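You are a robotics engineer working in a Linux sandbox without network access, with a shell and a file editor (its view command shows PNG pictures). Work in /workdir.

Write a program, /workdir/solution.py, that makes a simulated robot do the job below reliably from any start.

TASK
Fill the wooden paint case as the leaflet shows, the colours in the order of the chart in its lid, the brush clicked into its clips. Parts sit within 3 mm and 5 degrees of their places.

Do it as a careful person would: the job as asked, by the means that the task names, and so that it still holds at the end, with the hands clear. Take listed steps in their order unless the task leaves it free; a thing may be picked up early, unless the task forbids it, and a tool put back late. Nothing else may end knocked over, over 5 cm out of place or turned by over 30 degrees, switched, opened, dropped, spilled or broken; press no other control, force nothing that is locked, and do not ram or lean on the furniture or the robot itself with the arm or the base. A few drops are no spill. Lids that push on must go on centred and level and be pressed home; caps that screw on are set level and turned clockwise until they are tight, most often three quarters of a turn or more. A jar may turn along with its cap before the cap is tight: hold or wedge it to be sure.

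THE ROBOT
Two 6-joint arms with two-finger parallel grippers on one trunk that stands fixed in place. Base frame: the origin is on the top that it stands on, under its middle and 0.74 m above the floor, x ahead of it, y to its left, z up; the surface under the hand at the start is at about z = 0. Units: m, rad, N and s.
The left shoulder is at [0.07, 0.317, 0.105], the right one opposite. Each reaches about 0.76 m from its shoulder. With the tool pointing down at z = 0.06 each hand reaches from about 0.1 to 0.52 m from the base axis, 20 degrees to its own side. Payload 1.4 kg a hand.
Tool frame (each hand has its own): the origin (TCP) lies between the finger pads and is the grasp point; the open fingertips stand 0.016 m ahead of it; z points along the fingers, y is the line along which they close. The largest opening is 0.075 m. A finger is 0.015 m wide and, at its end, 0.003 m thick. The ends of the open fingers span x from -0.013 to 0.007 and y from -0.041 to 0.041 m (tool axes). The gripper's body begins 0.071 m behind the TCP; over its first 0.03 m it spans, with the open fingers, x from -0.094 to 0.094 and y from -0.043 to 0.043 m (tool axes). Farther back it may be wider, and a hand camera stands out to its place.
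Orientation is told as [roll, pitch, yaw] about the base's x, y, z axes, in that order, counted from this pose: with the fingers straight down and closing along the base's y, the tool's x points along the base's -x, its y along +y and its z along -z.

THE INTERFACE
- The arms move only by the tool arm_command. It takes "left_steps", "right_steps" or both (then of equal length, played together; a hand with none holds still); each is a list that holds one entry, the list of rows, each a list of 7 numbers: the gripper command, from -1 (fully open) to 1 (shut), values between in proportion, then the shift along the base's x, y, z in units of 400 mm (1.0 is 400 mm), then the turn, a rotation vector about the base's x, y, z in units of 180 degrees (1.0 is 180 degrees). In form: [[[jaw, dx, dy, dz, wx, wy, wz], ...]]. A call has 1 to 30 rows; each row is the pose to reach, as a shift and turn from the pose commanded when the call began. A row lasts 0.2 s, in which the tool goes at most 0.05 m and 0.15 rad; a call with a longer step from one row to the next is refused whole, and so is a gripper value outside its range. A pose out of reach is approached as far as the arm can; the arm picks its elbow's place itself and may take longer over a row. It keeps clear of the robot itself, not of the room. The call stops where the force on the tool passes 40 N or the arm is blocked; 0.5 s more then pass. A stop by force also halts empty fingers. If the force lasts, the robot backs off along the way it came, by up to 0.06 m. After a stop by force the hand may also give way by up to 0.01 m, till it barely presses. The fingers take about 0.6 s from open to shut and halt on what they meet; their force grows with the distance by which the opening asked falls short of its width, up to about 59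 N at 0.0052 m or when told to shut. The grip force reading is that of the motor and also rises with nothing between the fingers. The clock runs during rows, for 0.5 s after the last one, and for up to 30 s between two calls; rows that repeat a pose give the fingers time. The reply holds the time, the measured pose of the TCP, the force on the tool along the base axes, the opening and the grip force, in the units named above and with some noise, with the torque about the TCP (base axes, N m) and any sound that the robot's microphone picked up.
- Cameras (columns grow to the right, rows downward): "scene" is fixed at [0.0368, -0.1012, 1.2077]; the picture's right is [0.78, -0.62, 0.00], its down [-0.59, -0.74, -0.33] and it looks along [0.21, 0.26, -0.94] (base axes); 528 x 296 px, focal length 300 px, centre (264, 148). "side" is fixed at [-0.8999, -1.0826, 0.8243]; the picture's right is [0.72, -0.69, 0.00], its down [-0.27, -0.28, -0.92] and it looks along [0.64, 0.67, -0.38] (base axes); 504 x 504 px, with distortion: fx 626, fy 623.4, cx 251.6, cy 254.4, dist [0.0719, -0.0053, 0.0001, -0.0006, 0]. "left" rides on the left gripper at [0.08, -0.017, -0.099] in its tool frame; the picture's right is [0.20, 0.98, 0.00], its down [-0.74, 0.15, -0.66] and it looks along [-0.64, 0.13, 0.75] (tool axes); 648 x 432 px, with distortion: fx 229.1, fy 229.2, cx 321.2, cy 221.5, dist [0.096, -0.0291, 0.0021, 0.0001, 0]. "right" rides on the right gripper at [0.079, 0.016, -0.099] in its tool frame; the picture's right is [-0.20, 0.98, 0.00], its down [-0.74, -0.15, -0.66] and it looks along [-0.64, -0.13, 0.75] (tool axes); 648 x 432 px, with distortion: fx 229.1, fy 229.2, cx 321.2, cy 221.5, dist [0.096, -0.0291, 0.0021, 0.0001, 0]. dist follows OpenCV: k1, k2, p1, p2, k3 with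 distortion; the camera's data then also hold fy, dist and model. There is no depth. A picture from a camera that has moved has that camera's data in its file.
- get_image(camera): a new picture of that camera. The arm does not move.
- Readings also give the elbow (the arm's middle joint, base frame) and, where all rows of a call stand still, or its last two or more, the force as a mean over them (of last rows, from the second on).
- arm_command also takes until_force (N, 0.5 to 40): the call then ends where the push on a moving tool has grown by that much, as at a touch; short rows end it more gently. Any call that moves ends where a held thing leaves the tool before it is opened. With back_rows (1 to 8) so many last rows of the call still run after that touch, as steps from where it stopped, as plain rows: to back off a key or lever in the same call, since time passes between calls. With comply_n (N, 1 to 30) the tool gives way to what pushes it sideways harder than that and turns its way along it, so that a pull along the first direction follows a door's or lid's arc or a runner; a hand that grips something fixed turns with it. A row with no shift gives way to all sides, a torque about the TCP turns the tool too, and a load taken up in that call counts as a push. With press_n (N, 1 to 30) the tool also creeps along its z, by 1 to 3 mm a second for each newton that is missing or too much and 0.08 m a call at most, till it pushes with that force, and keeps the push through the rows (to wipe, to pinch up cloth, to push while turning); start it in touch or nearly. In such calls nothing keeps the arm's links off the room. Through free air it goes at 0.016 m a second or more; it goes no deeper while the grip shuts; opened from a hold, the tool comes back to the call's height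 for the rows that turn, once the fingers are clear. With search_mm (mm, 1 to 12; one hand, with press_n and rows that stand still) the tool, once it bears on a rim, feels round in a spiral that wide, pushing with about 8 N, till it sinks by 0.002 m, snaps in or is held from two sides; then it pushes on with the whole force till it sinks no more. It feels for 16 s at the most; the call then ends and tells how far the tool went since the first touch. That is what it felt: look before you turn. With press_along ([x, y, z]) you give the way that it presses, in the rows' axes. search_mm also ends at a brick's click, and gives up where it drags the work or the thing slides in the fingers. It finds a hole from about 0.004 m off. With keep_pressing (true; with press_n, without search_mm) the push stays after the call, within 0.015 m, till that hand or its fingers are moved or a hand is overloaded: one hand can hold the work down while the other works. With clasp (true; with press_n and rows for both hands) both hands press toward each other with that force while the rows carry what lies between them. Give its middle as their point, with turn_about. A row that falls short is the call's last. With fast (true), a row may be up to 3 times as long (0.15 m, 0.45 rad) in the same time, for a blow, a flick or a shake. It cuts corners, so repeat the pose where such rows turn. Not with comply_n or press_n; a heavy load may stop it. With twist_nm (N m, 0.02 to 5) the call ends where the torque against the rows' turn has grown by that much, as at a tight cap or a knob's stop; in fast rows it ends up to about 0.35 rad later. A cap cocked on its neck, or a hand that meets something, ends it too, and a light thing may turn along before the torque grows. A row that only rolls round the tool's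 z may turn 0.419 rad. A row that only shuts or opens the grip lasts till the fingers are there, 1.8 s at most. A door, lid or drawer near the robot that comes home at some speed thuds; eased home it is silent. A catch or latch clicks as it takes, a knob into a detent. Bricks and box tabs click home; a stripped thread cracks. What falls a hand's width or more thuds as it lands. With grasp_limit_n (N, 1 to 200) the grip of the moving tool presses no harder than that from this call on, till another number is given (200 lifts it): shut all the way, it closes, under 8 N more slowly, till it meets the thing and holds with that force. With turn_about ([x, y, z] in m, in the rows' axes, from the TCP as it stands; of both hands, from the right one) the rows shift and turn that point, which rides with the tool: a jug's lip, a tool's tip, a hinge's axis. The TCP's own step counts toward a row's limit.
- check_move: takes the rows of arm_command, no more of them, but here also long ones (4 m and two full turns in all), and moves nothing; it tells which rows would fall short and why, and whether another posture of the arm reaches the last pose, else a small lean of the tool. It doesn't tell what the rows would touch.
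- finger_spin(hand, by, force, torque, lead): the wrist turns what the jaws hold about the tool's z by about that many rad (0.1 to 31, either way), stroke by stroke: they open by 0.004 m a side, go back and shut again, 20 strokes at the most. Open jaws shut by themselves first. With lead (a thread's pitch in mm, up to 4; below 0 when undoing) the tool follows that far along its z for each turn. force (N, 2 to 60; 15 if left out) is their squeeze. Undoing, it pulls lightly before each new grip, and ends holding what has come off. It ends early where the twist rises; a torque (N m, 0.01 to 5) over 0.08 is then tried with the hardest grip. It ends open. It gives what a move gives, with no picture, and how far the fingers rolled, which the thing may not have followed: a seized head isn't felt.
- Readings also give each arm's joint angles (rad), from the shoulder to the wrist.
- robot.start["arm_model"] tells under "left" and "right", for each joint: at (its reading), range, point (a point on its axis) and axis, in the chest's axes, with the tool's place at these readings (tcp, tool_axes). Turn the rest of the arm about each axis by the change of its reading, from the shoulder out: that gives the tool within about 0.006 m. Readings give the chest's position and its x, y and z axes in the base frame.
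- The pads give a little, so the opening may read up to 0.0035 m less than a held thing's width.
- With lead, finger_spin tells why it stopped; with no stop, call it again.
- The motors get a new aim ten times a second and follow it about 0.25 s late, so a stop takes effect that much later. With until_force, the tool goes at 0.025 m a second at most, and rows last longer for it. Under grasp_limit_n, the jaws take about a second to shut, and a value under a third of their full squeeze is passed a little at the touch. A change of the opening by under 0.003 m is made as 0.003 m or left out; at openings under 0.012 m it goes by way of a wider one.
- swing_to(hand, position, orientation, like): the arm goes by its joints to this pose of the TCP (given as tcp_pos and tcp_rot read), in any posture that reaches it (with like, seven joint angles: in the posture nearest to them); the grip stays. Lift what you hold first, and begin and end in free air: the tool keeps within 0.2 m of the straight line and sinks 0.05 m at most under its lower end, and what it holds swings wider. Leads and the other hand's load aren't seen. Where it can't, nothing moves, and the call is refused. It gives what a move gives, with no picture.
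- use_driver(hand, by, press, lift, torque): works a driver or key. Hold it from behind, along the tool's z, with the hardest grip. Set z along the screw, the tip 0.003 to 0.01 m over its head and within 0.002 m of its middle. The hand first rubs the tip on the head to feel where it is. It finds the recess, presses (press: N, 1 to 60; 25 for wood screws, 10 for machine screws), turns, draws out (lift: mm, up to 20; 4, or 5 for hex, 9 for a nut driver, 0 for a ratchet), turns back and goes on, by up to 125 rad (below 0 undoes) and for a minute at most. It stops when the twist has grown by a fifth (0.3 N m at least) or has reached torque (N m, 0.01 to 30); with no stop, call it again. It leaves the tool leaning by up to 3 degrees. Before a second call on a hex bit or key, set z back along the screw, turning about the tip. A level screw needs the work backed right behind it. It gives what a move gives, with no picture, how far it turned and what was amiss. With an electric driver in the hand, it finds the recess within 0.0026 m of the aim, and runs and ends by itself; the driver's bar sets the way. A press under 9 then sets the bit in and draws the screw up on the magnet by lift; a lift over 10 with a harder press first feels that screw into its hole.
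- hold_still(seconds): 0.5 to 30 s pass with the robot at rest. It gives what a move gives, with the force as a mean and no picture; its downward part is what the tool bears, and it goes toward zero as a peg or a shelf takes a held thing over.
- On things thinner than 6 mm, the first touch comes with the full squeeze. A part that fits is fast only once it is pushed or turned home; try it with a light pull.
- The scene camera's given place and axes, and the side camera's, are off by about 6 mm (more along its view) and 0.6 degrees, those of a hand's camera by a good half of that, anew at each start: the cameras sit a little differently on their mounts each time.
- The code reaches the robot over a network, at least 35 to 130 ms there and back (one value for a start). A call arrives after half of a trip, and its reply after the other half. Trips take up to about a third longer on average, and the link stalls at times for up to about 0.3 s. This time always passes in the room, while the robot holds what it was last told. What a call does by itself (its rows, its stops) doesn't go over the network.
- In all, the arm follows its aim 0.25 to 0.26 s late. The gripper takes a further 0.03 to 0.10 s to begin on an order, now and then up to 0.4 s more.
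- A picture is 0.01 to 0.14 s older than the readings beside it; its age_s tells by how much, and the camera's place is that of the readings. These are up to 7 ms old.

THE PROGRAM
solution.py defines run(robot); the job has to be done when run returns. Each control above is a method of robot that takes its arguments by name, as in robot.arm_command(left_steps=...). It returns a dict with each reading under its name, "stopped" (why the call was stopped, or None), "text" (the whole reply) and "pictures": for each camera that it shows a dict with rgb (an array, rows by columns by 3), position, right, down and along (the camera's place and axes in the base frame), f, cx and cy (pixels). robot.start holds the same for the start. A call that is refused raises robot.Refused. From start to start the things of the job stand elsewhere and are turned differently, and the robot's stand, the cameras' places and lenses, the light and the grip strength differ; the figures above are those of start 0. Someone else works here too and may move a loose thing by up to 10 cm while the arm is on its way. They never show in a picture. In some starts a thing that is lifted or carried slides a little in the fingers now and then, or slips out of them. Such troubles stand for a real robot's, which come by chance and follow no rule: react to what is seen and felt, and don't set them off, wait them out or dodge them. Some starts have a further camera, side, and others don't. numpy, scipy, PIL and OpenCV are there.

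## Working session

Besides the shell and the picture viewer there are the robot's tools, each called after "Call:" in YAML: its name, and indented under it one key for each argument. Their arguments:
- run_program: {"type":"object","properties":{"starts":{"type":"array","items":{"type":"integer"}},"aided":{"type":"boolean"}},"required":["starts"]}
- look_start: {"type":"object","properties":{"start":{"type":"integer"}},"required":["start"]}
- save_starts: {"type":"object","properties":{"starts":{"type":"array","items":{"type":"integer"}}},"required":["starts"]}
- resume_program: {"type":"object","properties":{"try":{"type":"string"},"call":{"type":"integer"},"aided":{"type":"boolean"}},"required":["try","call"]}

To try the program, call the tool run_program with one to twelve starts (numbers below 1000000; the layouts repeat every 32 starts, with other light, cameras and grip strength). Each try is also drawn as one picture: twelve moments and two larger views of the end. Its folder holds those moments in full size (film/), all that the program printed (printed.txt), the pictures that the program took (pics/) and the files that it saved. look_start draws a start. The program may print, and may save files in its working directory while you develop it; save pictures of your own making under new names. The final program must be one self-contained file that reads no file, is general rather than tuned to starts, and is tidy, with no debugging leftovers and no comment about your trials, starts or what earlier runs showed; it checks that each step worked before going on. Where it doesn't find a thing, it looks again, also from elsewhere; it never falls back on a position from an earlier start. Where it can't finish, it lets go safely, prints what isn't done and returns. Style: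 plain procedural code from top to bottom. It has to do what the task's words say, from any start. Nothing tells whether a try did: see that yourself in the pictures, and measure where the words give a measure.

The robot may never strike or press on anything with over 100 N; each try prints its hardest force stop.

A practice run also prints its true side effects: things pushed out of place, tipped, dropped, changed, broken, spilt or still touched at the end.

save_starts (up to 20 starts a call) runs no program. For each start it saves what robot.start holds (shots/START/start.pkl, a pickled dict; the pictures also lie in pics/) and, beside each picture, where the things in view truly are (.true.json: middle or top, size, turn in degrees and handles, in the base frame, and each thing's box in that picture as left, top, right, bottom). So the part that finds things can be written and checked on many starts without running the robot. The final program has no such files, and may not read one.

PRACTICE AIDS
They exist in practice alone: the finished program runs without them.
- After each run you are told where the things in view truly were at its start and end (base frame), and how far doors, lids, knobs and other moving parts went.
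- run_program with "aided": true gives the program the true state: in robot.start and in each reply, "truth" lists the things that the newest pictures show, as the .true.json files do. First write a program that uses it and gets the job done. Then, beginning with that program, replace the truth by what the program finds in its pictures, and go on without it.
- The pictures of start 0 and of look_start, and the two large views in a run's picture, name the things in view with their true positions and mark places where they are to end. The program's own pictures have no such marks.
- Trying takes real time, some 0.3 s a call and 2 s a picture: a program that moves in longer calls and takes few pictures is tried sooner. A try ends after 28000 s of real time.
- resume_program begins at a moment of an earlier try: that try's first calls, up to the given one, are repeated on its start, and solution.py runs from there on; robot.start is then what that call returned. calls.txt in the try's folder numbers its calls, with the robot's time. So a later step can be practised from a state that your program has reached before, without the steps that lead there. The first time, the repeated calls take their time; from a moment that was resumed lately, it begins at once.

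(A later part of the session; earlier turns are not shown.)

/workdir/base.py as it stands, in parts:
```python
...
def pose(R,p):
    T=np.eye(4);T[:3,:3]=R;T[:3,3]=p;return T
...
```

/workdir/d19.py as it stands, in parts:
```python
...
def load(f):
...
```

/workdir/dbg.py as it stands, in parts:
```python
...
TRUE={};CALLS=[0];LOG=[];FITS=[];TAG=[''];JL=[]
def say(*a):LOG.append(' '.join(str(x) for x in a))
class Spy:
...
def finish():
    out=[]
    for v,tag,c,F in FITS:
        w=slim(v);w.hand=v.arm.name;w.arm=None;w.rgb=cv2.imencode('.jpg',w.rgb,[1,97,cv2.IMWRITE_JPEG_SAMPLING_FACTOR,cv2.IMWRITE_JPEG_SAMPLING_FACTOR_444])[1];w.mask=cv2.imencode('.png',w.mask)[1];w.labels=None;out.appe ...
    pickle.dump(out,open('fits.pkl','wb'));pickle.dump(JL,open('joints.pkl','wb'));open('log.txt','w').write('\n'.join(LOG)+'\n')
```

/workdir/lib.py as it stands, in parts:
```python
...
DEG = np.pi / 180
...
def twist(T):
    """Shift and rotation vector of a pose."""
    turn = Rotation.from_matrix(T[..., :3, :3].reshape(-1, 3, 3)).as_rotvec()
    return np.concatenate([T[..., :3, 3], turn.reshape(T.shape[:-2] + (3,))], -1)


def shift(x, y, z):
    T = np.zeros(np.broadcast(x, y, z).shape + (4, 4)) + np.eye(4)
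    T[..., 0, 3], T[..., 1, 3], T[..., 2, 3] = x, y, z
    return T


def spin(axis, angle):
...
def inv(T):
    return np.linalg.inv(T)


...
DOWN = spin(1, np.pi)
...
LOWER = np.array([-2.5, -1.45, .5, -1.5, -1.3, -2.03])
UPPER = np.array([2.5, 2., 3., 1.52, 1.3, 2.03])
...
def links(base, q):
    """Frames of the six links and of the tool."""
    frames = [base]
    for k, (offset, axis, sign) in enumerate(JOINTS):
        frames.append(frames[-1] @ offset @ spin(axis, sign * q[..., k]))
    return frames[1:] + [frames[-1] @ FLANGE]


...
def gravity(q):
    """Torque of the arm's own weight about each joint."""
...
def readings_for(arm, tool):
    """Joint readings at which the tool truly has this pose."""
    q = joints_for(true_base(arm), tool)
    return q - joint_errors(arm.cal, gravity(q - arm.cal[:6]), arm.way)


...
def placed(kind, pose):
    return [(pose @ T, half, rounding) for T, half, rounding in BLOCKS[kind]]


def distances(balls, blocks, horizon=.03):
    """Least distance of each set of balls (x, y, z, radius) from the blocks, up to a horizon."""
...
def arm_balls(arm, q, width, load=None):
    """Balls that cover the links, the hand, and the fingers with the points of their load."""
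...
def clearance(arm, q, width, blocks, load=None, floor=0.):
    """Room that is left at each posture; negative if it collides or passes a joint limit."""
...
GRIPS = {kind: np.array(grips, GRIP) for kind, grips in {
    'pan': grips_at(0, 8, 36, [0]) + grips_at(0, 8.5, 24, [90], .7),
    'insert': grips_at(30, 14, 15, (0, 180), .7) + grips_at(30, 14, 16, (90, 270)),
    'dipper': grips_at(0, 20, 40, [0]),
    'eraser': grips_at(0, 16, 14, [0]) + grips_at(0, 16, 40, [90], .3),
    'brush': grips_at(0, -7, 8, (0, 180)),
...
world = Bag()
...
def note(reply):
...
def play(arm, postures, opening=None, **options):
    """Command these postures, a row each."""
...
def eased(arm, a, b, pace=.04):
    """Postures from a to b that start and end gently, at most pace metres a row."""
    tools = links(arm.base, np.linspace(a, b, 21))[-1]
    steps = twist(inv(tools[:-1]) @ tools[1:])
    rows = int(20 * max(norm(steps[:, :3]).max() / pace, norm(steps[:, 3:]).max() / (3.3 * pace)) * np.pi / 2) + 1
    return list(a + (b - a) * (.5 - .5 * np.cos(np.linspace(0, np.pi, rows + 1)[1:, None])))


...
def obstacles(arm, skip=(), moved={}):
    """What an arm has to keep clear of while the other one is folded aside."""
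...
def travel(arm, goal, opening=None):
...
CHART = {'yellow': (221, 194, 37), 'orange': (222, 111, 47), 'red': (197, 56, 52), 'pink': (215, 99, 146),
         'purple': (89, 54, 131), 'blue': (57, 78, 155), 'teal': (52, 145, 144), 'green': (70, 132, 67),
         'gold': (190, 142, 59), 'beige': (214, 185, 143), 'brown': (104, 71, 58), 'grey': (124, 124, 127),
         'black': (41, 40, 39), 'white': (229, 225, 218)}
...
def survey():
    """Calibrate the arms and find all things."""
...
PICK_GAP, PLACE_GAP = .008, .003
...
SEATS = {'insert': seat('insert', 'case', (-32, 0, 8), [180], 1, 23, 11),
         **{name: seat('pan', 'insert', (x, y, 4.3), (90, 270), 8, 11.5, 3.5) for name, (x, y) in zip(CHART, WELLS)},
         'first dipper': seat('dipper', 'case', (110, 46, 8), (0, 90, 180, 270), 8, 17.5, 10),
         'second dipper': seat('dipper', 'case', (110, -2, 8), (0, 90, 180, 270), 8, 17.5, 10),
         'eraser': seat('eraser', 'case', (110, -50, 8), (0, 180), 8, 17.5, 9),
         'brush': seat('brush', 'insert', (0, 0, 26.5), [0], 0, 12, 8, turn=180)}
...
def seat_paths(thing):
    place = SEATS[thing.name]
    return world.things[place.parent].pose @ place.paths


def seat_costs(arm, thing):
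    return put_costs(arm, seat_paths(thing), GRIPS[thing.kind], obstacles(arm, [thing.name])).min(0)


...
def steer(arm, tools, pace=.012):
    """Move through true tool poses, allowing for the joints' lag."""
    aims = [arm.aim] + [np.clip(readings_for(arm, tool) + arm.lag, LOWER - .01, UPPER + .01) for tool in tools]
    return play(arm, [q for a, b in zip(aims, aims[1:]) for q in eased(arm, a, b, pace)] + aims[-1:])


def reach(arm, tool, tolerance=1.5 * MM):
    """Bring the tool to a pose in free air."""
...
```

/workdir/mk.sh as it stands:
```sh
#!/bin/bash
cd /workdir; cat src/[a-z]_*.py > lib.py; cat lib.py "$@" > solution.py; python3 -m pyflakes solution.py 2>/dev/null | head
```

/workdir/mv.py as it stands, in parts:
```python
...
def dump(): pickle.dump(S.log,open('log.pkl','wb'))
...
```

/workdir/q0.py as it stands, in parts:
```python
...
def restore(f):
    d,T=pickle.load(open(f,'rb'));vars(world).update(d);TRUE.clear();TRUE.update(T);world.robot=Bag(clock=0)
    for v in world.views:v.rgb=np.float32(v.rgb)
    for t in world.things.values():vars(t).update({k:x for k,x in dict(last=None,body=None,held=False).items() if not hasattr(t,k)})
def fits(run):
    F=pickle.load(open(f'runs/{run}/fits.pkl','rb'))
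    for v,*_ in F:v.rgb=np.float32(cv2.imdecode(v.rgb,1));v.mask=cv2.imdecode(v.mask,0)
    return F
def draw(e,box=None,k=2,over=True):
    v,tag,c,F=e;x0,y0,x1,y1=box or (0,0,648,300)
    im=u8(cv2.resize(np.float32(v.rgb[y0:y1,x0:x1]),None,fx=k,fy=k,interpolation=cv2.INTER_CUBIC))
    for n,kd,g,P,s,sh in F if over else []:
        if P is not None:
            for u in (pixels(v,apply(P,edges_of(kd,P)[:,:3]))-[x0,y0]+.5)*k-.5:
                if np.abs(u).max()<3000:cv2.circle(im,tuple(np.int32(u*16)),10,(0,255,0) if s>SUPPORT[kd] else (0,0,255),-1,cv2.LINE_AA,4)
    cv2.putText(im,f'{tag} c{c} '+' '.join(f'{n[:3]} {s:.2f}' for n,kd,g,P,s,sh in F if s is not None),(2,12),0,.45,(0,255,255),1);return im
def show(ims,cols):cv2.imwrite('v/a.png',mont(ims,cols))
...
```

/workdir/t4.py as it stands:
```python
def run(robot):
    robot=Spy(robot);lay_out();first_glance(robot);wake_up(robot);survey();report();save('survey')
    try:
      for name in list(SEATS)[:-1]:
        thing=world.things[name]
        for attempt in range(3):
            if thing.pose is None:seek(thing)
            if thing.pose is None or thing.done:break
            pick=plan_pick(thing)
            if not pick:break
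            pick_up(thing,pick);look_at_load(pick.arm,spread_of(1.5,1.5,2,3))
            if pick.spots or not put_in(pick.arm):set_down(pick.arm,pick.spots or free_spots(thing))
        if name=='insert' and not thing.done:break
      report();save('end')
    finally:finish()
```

View /workdir/runs/012_start19/film.png

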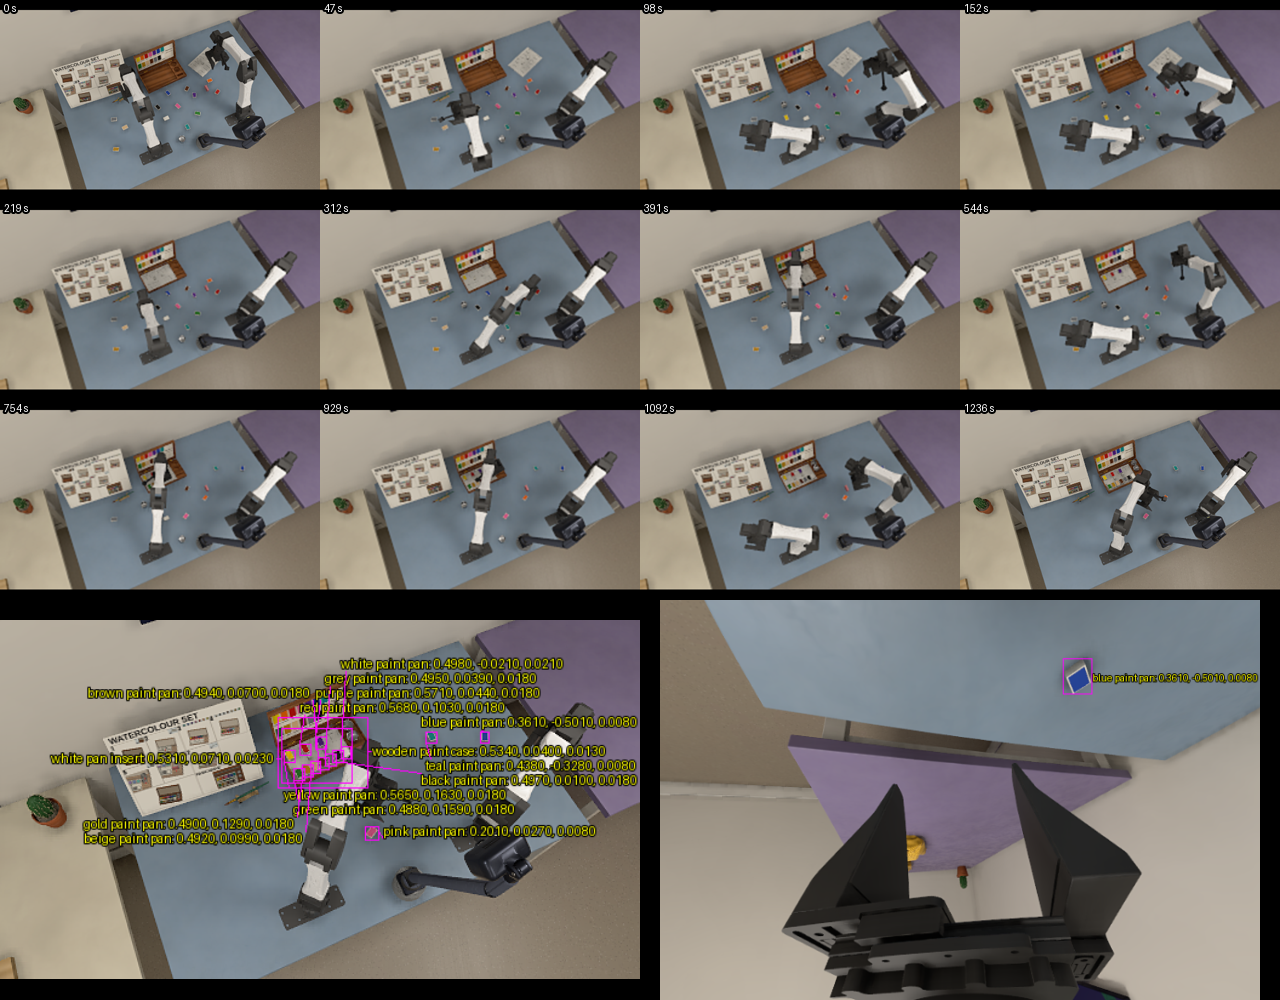

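```bash
cd /workdir; cat runs/012_start19/log.txt | cut -c1-190 | tail -n +231; ls runs/012_start19 | head -20; du -sh runs/012_start19; df -h . | tail -1
```

```text
   c606 load (0.52, 0.69) [ 0.4 -0.5 -0.1 -0.1 -0.  -0.1] F [1.6 2.  0.1] rel [ 2.6 -0.2 15.6  0.1 -7.9 -0.2]
   c606 loc case (0.88, 0.41) [-0.1  0.3  0.4  0.1  0.   0. ]
   c608 load (0.51, 0.7) [ 0.5 -0.5 -0.2  0.6 -0.5 -0. ] F [0.9 0.9 0.6] rel [-0.6  1.9  0.8  0.1  0.5 -0.1]
   c611 loc case (0.89, 0.46) [-0.3 -0.1 -0.3  0.  -0.1 -0.1]
   c611 seat first dipper True [(0.98, ([-0.1, -0.1, -0.3,  0.3, -0. ])), (0.97, ([-0.2,  0.1, -0.4,  0.4,  0. ]))] TRUE 
second dipper call 611 ('left', 2.0, 'w', 40, 'lean', 40, '') 0.6s
   c615 loc second dipper (0.77, 1.0) [1.3 0.3 0.7 0.4 0.2 0. ]
   c617 loc second dipper (0.7, 1.0) [-0.8  0.2 -0.5  0.3  0.  -0. ]
   c623 load (0.54, 0.64) [-0.6  0.2  0.2 -0.6  0.2 -0. ] F [-1.  -0.8 -0.4] rel [-324.9 -140.7   24.     0.1    0.3   -1.2]
   c625 load (0.52, 0.62) [ 0.7  0.2  0.1 -0.1 -0.2 -0.1] F [-0.6  0.4 -0.4] rel [-2.3  4.1 35.1  7.6 -0.1  0.4]
   c625 loc case (0.97, 0.45) [ 0.   0.2 -0.4  0.  -0.   0.1]
   c628 load (0.56, 0.64) [-0.1  0.1  0.   0.1 -0.1 -0.1] F [-0.6 -0.4 -1.3] rel [-0.2  2.  16.3  8.   0.3  0. ]
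   c628 loc case (0.91, 0.43) [-0.7 -0.1  0.8 -0.  -0.  -0.1]
   c630 load (0.52, 0.62) [ 0.   0.4 -0.1 -0.4 -0.  -0. ] F [-0.8  1.1  0.2] rel [ 6.   0.4 10.7  1.1 -0.8 -0.1]
   c633 loc case (0.9, 0.39) [ 1.2 -0.4 -0.2  0.   0.   0.1]
   LOST second dipper (0.31, 1.0)
   c633 seat second dipper False [(0.27, ([-0.2,  0.7,  0.8, -1.1, -0.7])), (0.31, ([ -3. ,  -0.5,   6.1,   2.9, -15. ]))] TRUE 
eraser call 660 ('right', 0.7, 'w', 14, 'lean', 8, '') 0.2s
   c662 loc eraser (0.96, 1.0) [-1.1 -0.5  0.2 -0.   0.  -0.3]
   c665 loc eraser (0.96, 0.94) [-0.1  0.3 -0.1  0.1 -0.2  0. ]
   c669 load (1.0, 0.32) [ 0.7 -0.1 -1.1  0.6 -1.1 -1.1] F [0.3 0.  0.4] rel [ 111.1 -173.7   21.2    0.9   -0.4   83.8]
   c671 load (0.57, 0.42) [ 0.4 -1.1 -0.9 -0.3  0.2 -0.9] F [-0.3 -0.2  0.1] rel [-1.5  1.1 35.8 -0.2  8.1 -0.7]
   c671 loc case (0.65, 0.25) [ 0.6  2.8  0.8  0.5 -0.1 -0. ]
   c673 load (1.0, 0.5) [ 0.1 -0.6 -0.1 -1.1 -0.3 -0.6] F [-0.7 -0.3  0.4] rel [-1.7  1.6 18.6 -1.2  7.7 -0.8]
   c673 loc case (0.64, 0.26) [-0.5 -0.4 -0.2 -0.  -0.1  0.1]
   c678 load (1.0, 0.48) [ 0.3 -0.5 -0.1 -1.  -0.3 -0.4] F [ 2.3  1.  -0.4] rel [-1.5  1.  17.9 -0.9  7.6 -0.3]
   c678 loc case (0.63, 0.25) [-0.5 -0.4  0.6 -0.  -0.   0.1]
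   c680 load (1.0, 0.5) [ 0.1 -0.5 -0.1 -1.1 -0.2  0.1] F [ 0.9 -0.5  0.6] rel [-1.3  0.5 16.8 -1.9  7.4  0.2]
   c680 loc case (0.64, 0.25) [-0.2 -0.1 -0.5 -0.1  0.  -0. ]
   c682 load (0.96, 0.5) [ 0.3 -0.4  0.1 -1.2 -0.6 -0.1] F [ 0.8 -0.4 -1. ] rel [-2.1  2.2 18.3 -0.7  7.4  0.4]
   c682 loc case (0.63, 0.25) [ 0.2 -0.1  0.2  0.  -0.1  0. ]
   c684 load (1.0, 0.48) [ 0.  -0.5 -0.1 -1.1 -0.2 -0.5] F [-1.5 -1.5  1. ] rel [ 1.3  0.7  8.7 -0.8  0.2 -0.5]
   c687 loc case (0.62, 0.29) [-0.   0.1 -0.5  0.1  0.  -0. ]
   LOST eraser (0.56, 1.0)
   c687 seat eraser False [(0.52, ([-0.4,  2.2, -0.1, -2.1, -0.3])), (0.56, ([-0.9, -0. , -0.2, -7.2,  0.7]))] TRUE 
  err median 1.1 bad [('blue', 2.6)]
  views 60 missing ['eraser'] clock 1236.2 calls 710 cpu 72
calls.txt
end.pkl
film
film.png
fits.pkl
joints.pkl
log.txt
pics
printed.txt
solution.py
survey.pkl
204M	runs/012_start19
/dev/vda        252G  2.3G   79G   3% /
```

```bash
cd /workdir; cat > q1.py <<'E'
from q0 import *
F=fits('012_start19')
print([(e[1],e[2]) for e in F][-40:])
sel=[e for e in F if e[2] in (72,112,188,221,585,588)]
show([draw(e,(120,0,520,260),1.6) for e in sel],2)
E
python3 q1.py
```

```text
[('white', 588), ('first dipper', 593), ('first dipper', 595), ('first dipper', 599), ('first dipper', 601), ('first dipper', 603), ('first dipper', 606), ('first dipper', 608), ('first dipper', 611), ('second dipper', 615), ('second dipper', 617), ('second dipper', 623), ('second dipper', 625), ('second dipper', 628), ('second dipper', 630), ('second dipper', 633), ('second dipper', 644), ('second dipper', 644), ('second dipper', 644), ('second dipper', 648), ('second dipper', 648), ('second dipper', 648), ('second dipper', 648), ('second dipper', 655), ('second dipper', 655), ('second dipper', 655), ('second dipper',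 655), ('second dipper', 655), ('second dipper', 655), ('eraser', 662), ('eraser', 665), ('eraser', 669), ('eraser', 671), ('eraser', 673), ('eraser', 678), ('eraser', 680), ('eraser', 682), ('eraser', 684), ('eraser', 687), ('eraser', 689)]
```

View /workdir/v/a.png

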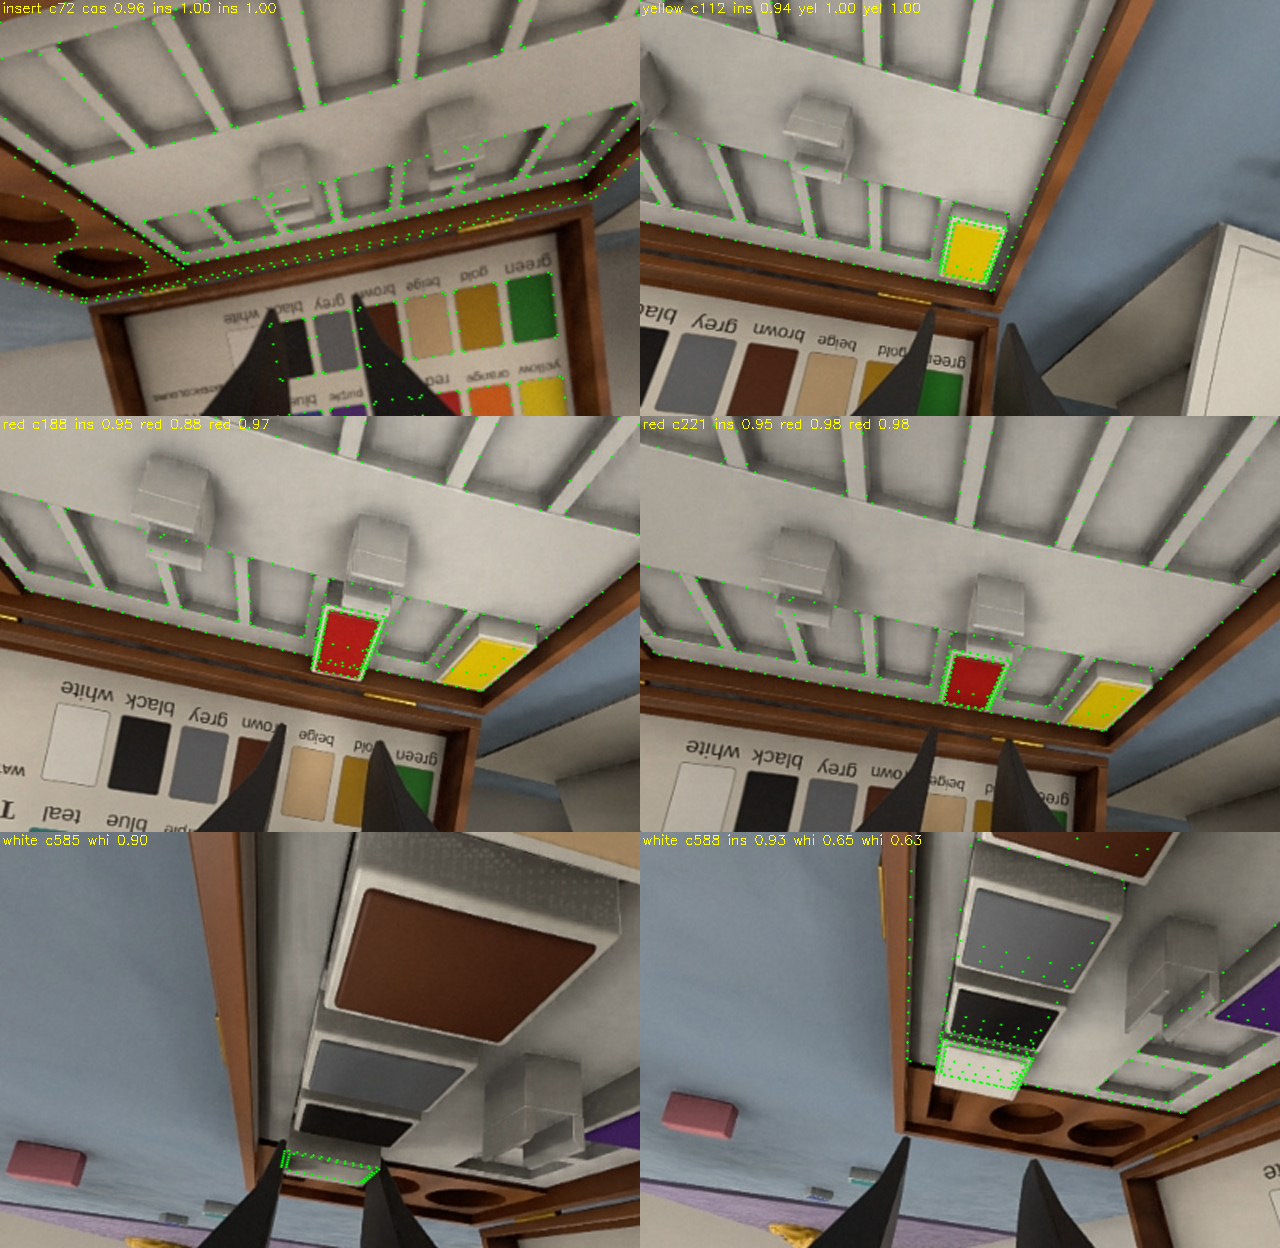

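```bash
cd /workdir
cat > q1.py <<'E'
from q0 import *
restore('runs/012_start19/survey.pkl')
T=world.things;T['insert'].pose=T['case'].pose@SEATS['insert'].home
def why(arm,name,hold,width):
    th=T[name];bl=obstacles(arm,[name]);P=seat_paths(th);out=[]
    for p in P:
        q=readings_for(arm,p@hold);room=clearance(arm,np.clip(q,LOWER,UPPER),width+PLACE_GAP,bl);m=np.minimum(q-LOWER,UPPER-q)
        out.append((min(room.min()/1e-3,m.min()/.01),room*1e3,m.min(1)/DEG,m.argmin(1),q))
    s,room,m,j,q=max(out,key=lambda x:x[0]);k=room.argmin();b,h,t=arm_balls(arm,q[k:k+1],np.array([width+PLACE_GAP]))
    who=min([(distances(x,placed(o.kind,o.pose))[0],n,o.name) for n,x in(('body',b),('hand',h),('tips',t)) for o in T.values() if o.pose is not None and o is not th])
    return 'room',room,'marg',m,j,who[1:]
for name in CHART:
    th=T[name]
    for arm in world.arms:
        c=seat_costs(arm,th)+GRIPS['pan']['cost'];k=c.argmin()
        if np.isfinite(c[k]):g=GRIPS['pan'][k];print(name,arm.name,c[k].round(1),'w',g['width'],'lean',round(np.arccos(-g['pose'][2,2])/DEG),*why(arm,name,g['pose'],g['width']))
    th.pose=T['insert'].pose@SEATS[name].home
E
python3 q1.py; python3 - <<'E'
import pickle,numpy as np
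J=pickle.load(open('/workdir/runs/012_start19/joints.pkl','rb'))
print([(c,round(w*1e3,1)) for c,n,a,q,f,t,w in J if c in (60,84,102,121,139,176,230,305,354,407,468,486,503,599,669)])
E
```

```text
yellow left 2.3 w 0.024 lean 16 room [1.7 3.  3.  5.2 9.7 3.5] marg [16.  37.7 35.5 33.9 28.4  5.8] [2 2 2 2 2 2] ('hand', 'case')
orange left 4.4 w 0.024 lean 24 room [ 0.1  0.8  0.8  3.4 25.3 15.1] marg [30.8 47.7 45.9 44.6 40.1 24.4] [2 2 2 2 2 2] ('tips', 'yellow')
red left 4.4 w 0.024 lean 24 room [ 0.1  0.8  0.8  3.4 25.3 17.2] marg [23.2 41.8 39.9 38.5 33.7 15.5] [2 2 2 2 2 2] ('tips', 'orange')
pink left 5.0 w 0.024 lean 32 room [ 0.1  0.8  0.8  3.4 26.5 17.2] marg [33.6 49.1 47.5 46.2 42.2 27.8] [2 2 2 2 2 2] ('tips', 'red')
purple left 5.0 w 0.024 lean 32 room [ 0.1  0.8  0.8  3.4 26.5 17.2] marg [24.1 41.6 39.9 38.5 34.1 17. ] [2 2 2 2 2 2] ('tips', 'pink')
blue left 5.8 w 0.024 lean 40 room [ 0.1  0.3  0.3  3.5 26.6 17.1] marg [31.5 46.5 44.9 43.8 40.1 26. ] [2 2 2 2 2 2] ('tips', 'purple')
blue right 5.7 w 0.024 lean 40 room [ 0.1  0.3  0.3  3.5 26.6 17.1] marg [15.6 36.3 34.3 33.  28.6  6.8] [2 2 2 2 2 2] ('tips', 'purple')
teal left 5.8 w 0.024 lean 40 room [ 0.1  0.3  0.3  3.5 26.6 17.1] marg [19.2 37.1 35.4 34.1 29.8 11.6] [2 2 2 2 2 2] ('tips', 'blue')
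teal right 5.7 w 0.024 lean 40 room [ 0.1  0.3  0.3  3.5 26.6 17.1] marg [26.8 44.2 42.3 41.2 37.4 20.6] [2 2 2 2 2 2] ('tips', 'blue')
green left 1.1 w 0.036000000000000004 lean 0 room [ 2.   2.4  2.4 10.4 28.3 21.4] marg [8.2 7.5 8.6 6.8 1.3 8.2] [5 3 3 3 3 5] ('tips', 'insert')
gold left 1.1 w 0.036000000000000004 lean 0 room [ 2.   2.4  2.4 10.4 25.  17.8] marg [4.3 3.2 3.4 3.4 3.4 4.4] [5 5 5 5 5 5] ('tips', 'insert')
beige left 1.3 w 0.036000000000000004 lean 8 room [ 2.   2.3  2.3  6.7 20.3 10.2] marg [17.2 30.8 30.1 28.4 23.1 10.8] [3 3 3 3 3 3] ('tips', 'insert')
beige right 4.5 w 0.036000000000000004 lean 48 room [ 1.8  2.1  2.1  6.2 20.1 10.1] marg [15.  33.3 30.9 29.5 24.7  6.4] [2 2 2 2 2 2] ('tips', 'insert')
brown left 1.3 w 0.036000000000000004 lean 8 room [ 2.   2.3  2.3 10.3 25.4 18.3] marg [12.9 27.9 27.  25.3 19.7  5.2] [3 3 3 3 3 3] ('tips', 'insert')
brown right 4.5 w 0.036000000000000004 lean 48 room [ 1.8  2.1  2.1 10.1 28.1 18.2] marg [23.6 37.9 37.5 36.2 31.9 17.1] [2 4 2 2 2 2] ('tips', 'insert')
grey left 1.7 w 0.036000000000000004 lean 16 room [ 1.9  2.3  2.3  6.7 20.3 10.2] marg [18.5 33.3 32.4 30.7 25.2  9.3] [2 3 3 3 3 2] ('tips', 'insert')
grey right 3.6 w 0.036000000000000004 lean 40 room [ 1.8  2.1  2.1  6.4 20.1 10.1] marg [17.1 36.4 34.1 32.6 27.5  8.2] [2 2 2 2 2 2] ('tips', 'insert')
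black left 2.2 w 0.036000000000000004 lean 24 room [ 1.9  2.3  2.3 10.3 26.3 19.3] marg [22.  39.  37.1 35.5 30.2 14. ] [2 2 2 2 2 2] ('tips', 'insert')
black right 2.7 w 0.036000000000000004 lean 24 room [ 2.   2.3  2.3 10.3 28.3 19.4] marg [3.8 3.3 3.6 3.6 3.6 3.9] [5 5 5 5 5 5] ('tips', 'insert')
white left 2.8 w 0.036000000000000004 lean 32 room [ 1.9  2.2  2.2 10.2 27.3 21.3] marg [26.3 41.7 39.9 38.4 33.6 19.4] [2 2 2 2 2 2] ('tips', 'insert')
white right 1.9 w 0.036000000000000004 lean 16 room [ 2.   2.3  2.3 10.3 28.2 21.4] marg [5.9 5.2 5.4 5.4 5.4 5.9] [5 5 5 5 5 5] ('tips', 'insert')
[]
```

```bash
cd /workdir; cat > q1.py <<'E'
from q0 import *
restore('runs/012_start19/end.pkl')
J=pickle.load(open('/workdir/runs/012_start19/joints.pkl','rb'))
np.set_printoptions(precision=2,suppress=True,linewidth=200)
A={a.name:a for a in world.arms}
def jac(arm,q):
    T=links(arm.base,q)[-1];T2=links(arm.base,q+np.eye(6)*1e-6)[-1]
    return np.c_[(T2-T)[:,:3,3],twist(T2@inv(T))[:,3:]].T/1e-6
for k,(c,n,a,q,f,t,w) in enumerate(J):
    if c+1 in (107,109,183,185,216,218,288,290,413,415,508,510,565,567,583,585,628,630):
        arm=A[n];Jm=jac(arm,q);print(c+1,n[0],'lag deg',(a-q)/DEG,'mm',(Jm@(a-q))[:3]*1e3,'F',f,'tau',Jm.T@np.r_[f,t],'dq',np.round((q-J[k-1][3])/DEG,0))
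# regression of lag on the reckoned torque
for n in A:
    R=[(a-q,jac(A[n],q).T@np.r_[f,t],np.sign(q-J[k-1][3])*(np.abs(q-J[k-1][3])>.01),gravity(q)) for k,(c,m,a,q,f,t,w) in enumerate(J) if m==n and k]
    L,tau,S,G=map(np.array,zip(*R))
    for j in range(6):
        X=np.c_[S[:,j],G[:,j],np.ones(len(L))];b=np.linalg.lstsq(X,L[:,j],rcond=None)[0];r=L[:,j]-X@b
        X2=np.c_[L[:,j],G[:,j],np.ones(len(L))];b2=np.linalg.lstsq(X2,tau[:,j],rcond=None)[0]
        print(n,j,'lag~dir,grav,1 (deg)',b/DEG,'res',r.std()/DEG,' tau~lag',b2,'res',(tau[:,j]-X2@b2).std(),'tau sd',tau[:,j].std())
E
python3 q1.py
```

```text
107 l lag deg [ 0.22 -0.24  0.31 -0.42  0.12 -0.1 ] mm [1.04 1.35 0.85] F [-0.5 -0.1  0.3] tau [-0.14 -0.12  0.02  0.09  0.04  0.02] dq [ 0.  0.  0. -0. -0.  0.]
109 l lag deg [ 0.25  1.08 -0.63 -0.24  0.09  0.05] mm [ 2.88  1.29 -5.98] F [-2.3  0.3  0.8] tau [-0.09 -0.54  0.01  0.26 -0.07 -0.03] dq [  1.   8. -15.  13.   3.   0.]
183 l lag deg [ 0.1  -0.25 -0.43  0.44  0.04 -0.17] mm [0.33 0.68 4.19] F [ 0.5 -1.2  0. ] tau [-0.48 -0.04 -0.19 -0.21  0.13 -0.06] dq [-0. -0.  1. -0. -0. -0.]
185 l lag deg [-0.11 -0.36  0.52  0.27 -0.34 -0.15] mm [-2.75  1.02 -0.2 ] F [ 1.  -0.2  0.6] tau [ 0.11 -0.37 -0.46 -0.28 -0.04 -0.02] dq [ -1.  -9.  20. -19.  -4.   0.]
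216 l lag deg [-0.05  0.05  0.54 -0.64 -0.18 -0.02] mm [ 0.11  0.   -2.65] F [ 3.2 -1.3 -0.4] tau [-0.01  0.04 -0.7  -0.72  0.06 -0.08] dq [-0.  0.  5. -6. -1.  0.]
218 l lag deg [ 0.18  0.27 -0.09  0.13  0.46 -0.03] mm [-0.29  0.52 -2.25] F [-1.1  0.2  1.6] tau [-0.08 -0.71 -0.2   0.2   0.01 -0.02] dq [  1.   9. -14.  13.   3.  -0.]
288 l lag deg [ 0.1  -0.34  0.4  -0.58  0.23  0.34] mm [0.81 0.11 1.74] F [-0.5 -0.4 -0.3] tau [-0.31  0.19  0.17  0.09  0.06 -0.  ] dq [-0.  0. -1.  1. -0. -0.]
290 l lag deg [ 0.07  0.17  0.07 -0.16 -0.1  -0.06] mm [ 0.6   0.74 -1.74] F [ 0.3 -0.1 -1. ] tau [-0.03  0.52  0.26  0.01  0.05  0.04] dq [  2.   8. -16.  15.   5.  -0.]
413 l lag deg [ 0.01 -0.59  0.21 -0.12 -0.24  0.09] mm [0.47 0.67 3.67] F [ 0.9  0.7 -1.2] tau [ 0.46  0.45  0.14 -0.14 -0.08 -0.  ] dq [ 0. -0. -0. -0.  0. -0.]
415 l lag deg [ 0.16 -0.23  0.56 -0.44  0.22  0.13] mm [-0.08  0.74 -0.84] F [-3.1  1.6 -1.1] tau [ 0.23  0.68  1.13  0.8  -0.   -0.12] dq [  1.   8. -12.  11.   4.   1.]
508 l lag deg [-0.15 -0.78  0.89 -0.53 -0.07 -0.11] mm [-1.28 -0.54  2.31] F [ 2.6 -0.5  0.3] tau [ 0.42 -0.3  -0.7  -0.62 -0.17  0.1 ] dq [-0. -0. -1.  1.  0.  0.]
510 l lag deg [ 0.03 -0.06  0.7  -0.28  0.59  0.04] mm [-1.96 -0.56 -2.8 ] F [-1.3  0.6 -0.7] tau [-0.06  0.45  0.53  0.38  0.03 -0.05] dq [  2.   8. -13.  11.   5.   1.]
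565 l lag deg [ 0.05 -0.33 -0.08  0.15 -0.01 -0.2 ] mm [0.17 0.41 3.13] F [ 0.5 -0.6 -0.4] tau [-0.11  0.19 -0.03 -0.12 -0.01  0.03] dq [ 0. -0. -1.  1.  0.  0.]
567 l lag deg [ 0.03  0.54 -0.55  0.54  0.29  0.21] mm [-0.72 -0.08 -2.23] F [-0.4  0.4 -1.2] tau [ 0.05  0.64  0.48  0.19 -0.05 -0.01] dq [  1.   8. -14.  11.   4.  -0.]
583 l lag deg [ 0.07 -0.61  0.44 -0.36  0.11  0.17] mm [0.37 0.3  3.53] F [ 2.8 -1.7  0.6] tau [ 0.13 -0.44 -0.98 -0.74 -0.07  0.13] dq [-0. -1.  1. -1. -0. -0.]
585 l lag deg [ 0.12  0.17 -0.13  0.31  0.41  0.12] mm [-0.69  0.44 -0.8 ] F [ 0.2 -0.1 -0.7] tau [ 0.02  0.32  0.15 -0.03 -0.06  0.03] dq [  2.   6. -10.   9.   6.  -0.]
628 l lag deg [-0.04 -0.41  0.16 -0.5  -0.01 -0.1 ] mm [ 0.66 -1.21  4.33] F [-0.6 -0.4 -1.3] tau [-0.49  0.74  0.55  0.22  0.16  0.04] dq [-0. -0. -0.  0. -0. -0.]
630 l lag deg [ 0.07  0.52 -0.08  0.59  0.16  0.11] mm [-1.46  1.63 -6.12] F [-0.8  1.1  0.2] tau [ 0.23 -0.06  0.22  0.25 -0.05 -0.01] dq [  2.   5. -10.   9.   5.  -3.]
left 0 lag~dir,grav,1 (deg) [ 0.13  0.   -0.02] res 0.15714355877423222  tau~lag [-3.67  0.   -0.  ] res 0.2097271269239936 tau sd 0.21001207462049473
left 1 lag~dir,grav,1 (deg) [ 0.23 -0.02 -0.02] res 0.3055632221541646  tau~lag [-3.36  0.01 -0.08] res 0.2823511584284254 tau sd 0.28676081664244907
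left 2 lag~dir,grav,1 (deg) [ 0.09 -0.12  0.81] res 0.4268582184369618  tau~lag [-4.62  0.2  -0.89] res 0.35475076486632495 tau sd 0.36010821839797896
left 3 lag~dir,grav,1 (deg) [ 0.12  0.03 -0.18] res 0.28373119384361045  tau~lag [ 4.3  -0.    0.02] res 0.2586225263239467 tau sd 0.2596037359210012
left 4 lag~dir,grav,1 (deg) [ 0.17 -0.39 -0.01] res 0.1970396554717767  tau~lag [-0.42  0.02 -0.  ] res 0.08456222281732692 tau sd 0.08460211776263366
left 5 lag~dir,grav,1 (deg) [ 0.07 -0.    0.  ] res 0.1638393354019479  tau~lag [-0.93 -0.    0.  ] res 0.03839682552569664 tau sd 0.038493742987533
right 0 lag~dir,grav,1 (deg) [0.11 0.   0.06] res 0.1266595812197392  tau~lag [-14.56   0.    -0.01] res 0.2293181721602371 tau sd 0.23208803270775855
right 1 lag~dir,grav,1 (deg) [ 0.21 -0.04  0.18] res 0.25013965281552286  tau~lag [-10.17  -0.     0.05] res 0.222639014863951 tau sd 0.2293472929848541
right 2 lag~dir,grav,1 (deg) [ 0.12 -0.11  0.48] res 0.29632646698198395  tau~lag [-16.23  -0.     0.02] res 0.2877324155738781 tau sd 0.30120741235517207
right 3 lag~dir,grav,1 (deg) [ 0.07 -0.02 -0.1 ] res 0.3347423642497743  tau~lag [-3.35  0.06 -0.05] res 0.18602976516395264 tau sd 0.18781611624300637
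right 4 lag~dir,grav,1 (deg) [ 0.09 -0.31  0.02] res 0.18429350880875667  tau~lag [1.48 0.04 0.01] res 0.09581836456015835 tau sd 0.09598286208558582
right 5 lag~dir,grav,1 (deg) [0.09 0.   0.06] res 0.19256713799664132  tau~lag [-3.48  0.    0.  ] res 0.03970501890622477 tau sd 0.0415150158271856
```

```bash
cd /workdir; cat >> dbg.py <<'E'
def resume(robot,f):
    d,T=pickle.load(open(f,'rb'));vars(world).update(d);TRUE.update(T);world.robot=Spy(robot)
    for v in world.views:v.rgb=np.float32(v.rgb)
    note(robot.start)
E
cat > t5.py <<'E'
def jac(arm,q):
    T=links(arm.base,q)[-1];T2=links(arm.base,q+np.eye(6)*1e-6)[-1]
    return np.c_[(T2-T)[:,:3,3],twist(T2@inv(T))[:,3:]].T/1e-6
def run(robot):
    resume(robot,'/workdir/runs/012_start19/survey.pkl');arm=world.arms[0];K=np.array([80,80,80,20,15,15.]);out=[]
    try:
      for x,y,lean,yaw,roll in ((.36,.33,0,0,0),(.43,.27,35,0,0),(.36,.33,10,70,15)):
        T=shift(x,y,0)@spin(1,-lean*DEG)@spin(0,roll*DEG)@spin(2,yaw*DEG)@DOWN@shift(0,0,-.016)
        travel(arm,readings_for(arm,shift(0,0,.04)@T),0);reach(arm,shift(0,0,.01)@T);arm.lag*=0;steer(arm,[T])
        q0=arm.q.copy();a0=arm.aim.copy();Jm=jac(arm,q0);r=T[:3,2]*.016
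        for F in [(0,0,-2),(0,0,-4),(0,0,-7),(0,0,-10),(0,3,-10),(0,-3,-10),(3,0,-10),(-3,0,-10),(0,0,-15),(0,0,-20),(0,0,-26),(0,0,-10),(0,0,0)]:
            a=np.clip(a0+Jm.T@np.r_[F,np.cross(r,F)]/K,LOWER,UPPER)
            rep=play(arm,eased(arm,arm.aim,a,.008)+[a]*3);t=np.array(rep['left_ft_torque'])
            out.append((F,a,arm.q,arm.force,t));say(F,'F',arm.force,'move',(Jm@(arm.q-q0))[:3]*1e3,'lag',(a-arm.q)/DEG,'cmd mm',(Jm@(a-arm.q))[:3]*1e3,'tau',Jm.T@np.r_[arm.force,t])
        steer(arm,[shift(0,0,.04)@T])
    finally:
      pickle.dump(out,open('k.pkl','wb'));finish()
E
./mk.sh dbg.py t5.py; sed -n 50,54p runs/012_start19/calls.txt | cut -c1-150
```

```text
50 156.0 s get_image
51 161.9 s arm_command
52 162.0 s get_image
53 174.6 s arm_command
54 174.7 s get_image
```

Call:
resume_program:
  try: "012_start19"
  call: 52
  aided: true

```text
start 19: the program ran to its end; ended at 274 s after 57 calls; force stops 0; side effects: none; picture: runs/013_start19/film.png
truly, at the start (base frame, m): wooden paint case middle [0.534, 0.04, 0.013], turned -87.0 degrees; white pan insert middle [0.52, -0.289, 0.016], turned -68.0 degrees; yellow paint pan middle [0.295, 0.265, 0.008], turned -92.0 degrees; orange paint pan middle [0.369, -0.241, 0.008], turned 0.0 degrees; red paint pan middle [0.27, -0.247, 0.008], turned -149.0 degrees; pink paint pan middle [0.285, 0.044, 0.008], turned -71.0 degrees; purple paint pan middle [0.313, -0.093, 0.008], turned -110.0 degrees; blue paint pan middle [0.399, 0.063, 0.008], turned 104.0 degrees; teal paint pan middle [0.131, 0.051, 0.008], turned 88.0 degrees; green paint pan middle [0.187, -0.052, 0.008], turned -33.0 degrees; gold paint pan middle [0.182, 0.513, 0.008], turned -27.0 degrees; beige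 paint pan middle [0.289, 0.415, 0.008], turned 5.0 degrees; brown paint pan middle [0.377, -0.069, 0.008], turned -140.0 degrees; grey paint pan middle [0.369, 0.46, 0.008], turned 162.0 degrees; black paint pan middle [0.331, 0.168, 0.008], turned -73.0 degrees; white paint pan middle [0.239, 0.15, 0.008], turned -178.0 degrees
truly, at the end (base frame, m): wooden paint case middle [0.534, 0.04, 0.013], turned -87.0 degrees; white pan insert middle [0.52, -0.289, 0.016], turned -68.0 degrees; yellow paint pan middle [0.295, 0.265, 0.008], turned -92.0 degrees; orange paint pan middle [0.369, -0.241, 0.008], turned 0.0 degrees; red paint pan middle [0.27, -0.247, 0.008], turned -149.0 degrees; pink paint pan middle [0.285, 0.044, 0.008], turned -71.0 degrees; purple paint pan middle [0.313, -0.093, 0.008], turned -110.0 degrees; blue paint pan middle [0.399, 0.063, 0.008], turned 104.0 degrees; teal paint pan middle [0.131, 0.051, 0.008], turned 88.0 degrees; green paint pan middle [0.187, -0.052, 0.008], turned -33.0 degrees; gold paint pan middle [0.182, 0.513, 0.008], turned -27.0 degrees; beige paint pan middle [0.289, 0.415, 0.008], turned 5.0 degrees; brown paint pan middle [0.377, -0.069, 0.008], turned -140.0 degrees; grey paint pan middle [0.369, 0.46, 0.008], turned 162.0 degrees; black paint pan middle [0.331, 0.168, 0.008], turned -73.0 degrees; white paint pan middle [0.239, 0.15, 0.008], turned -178.0 degrees
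```

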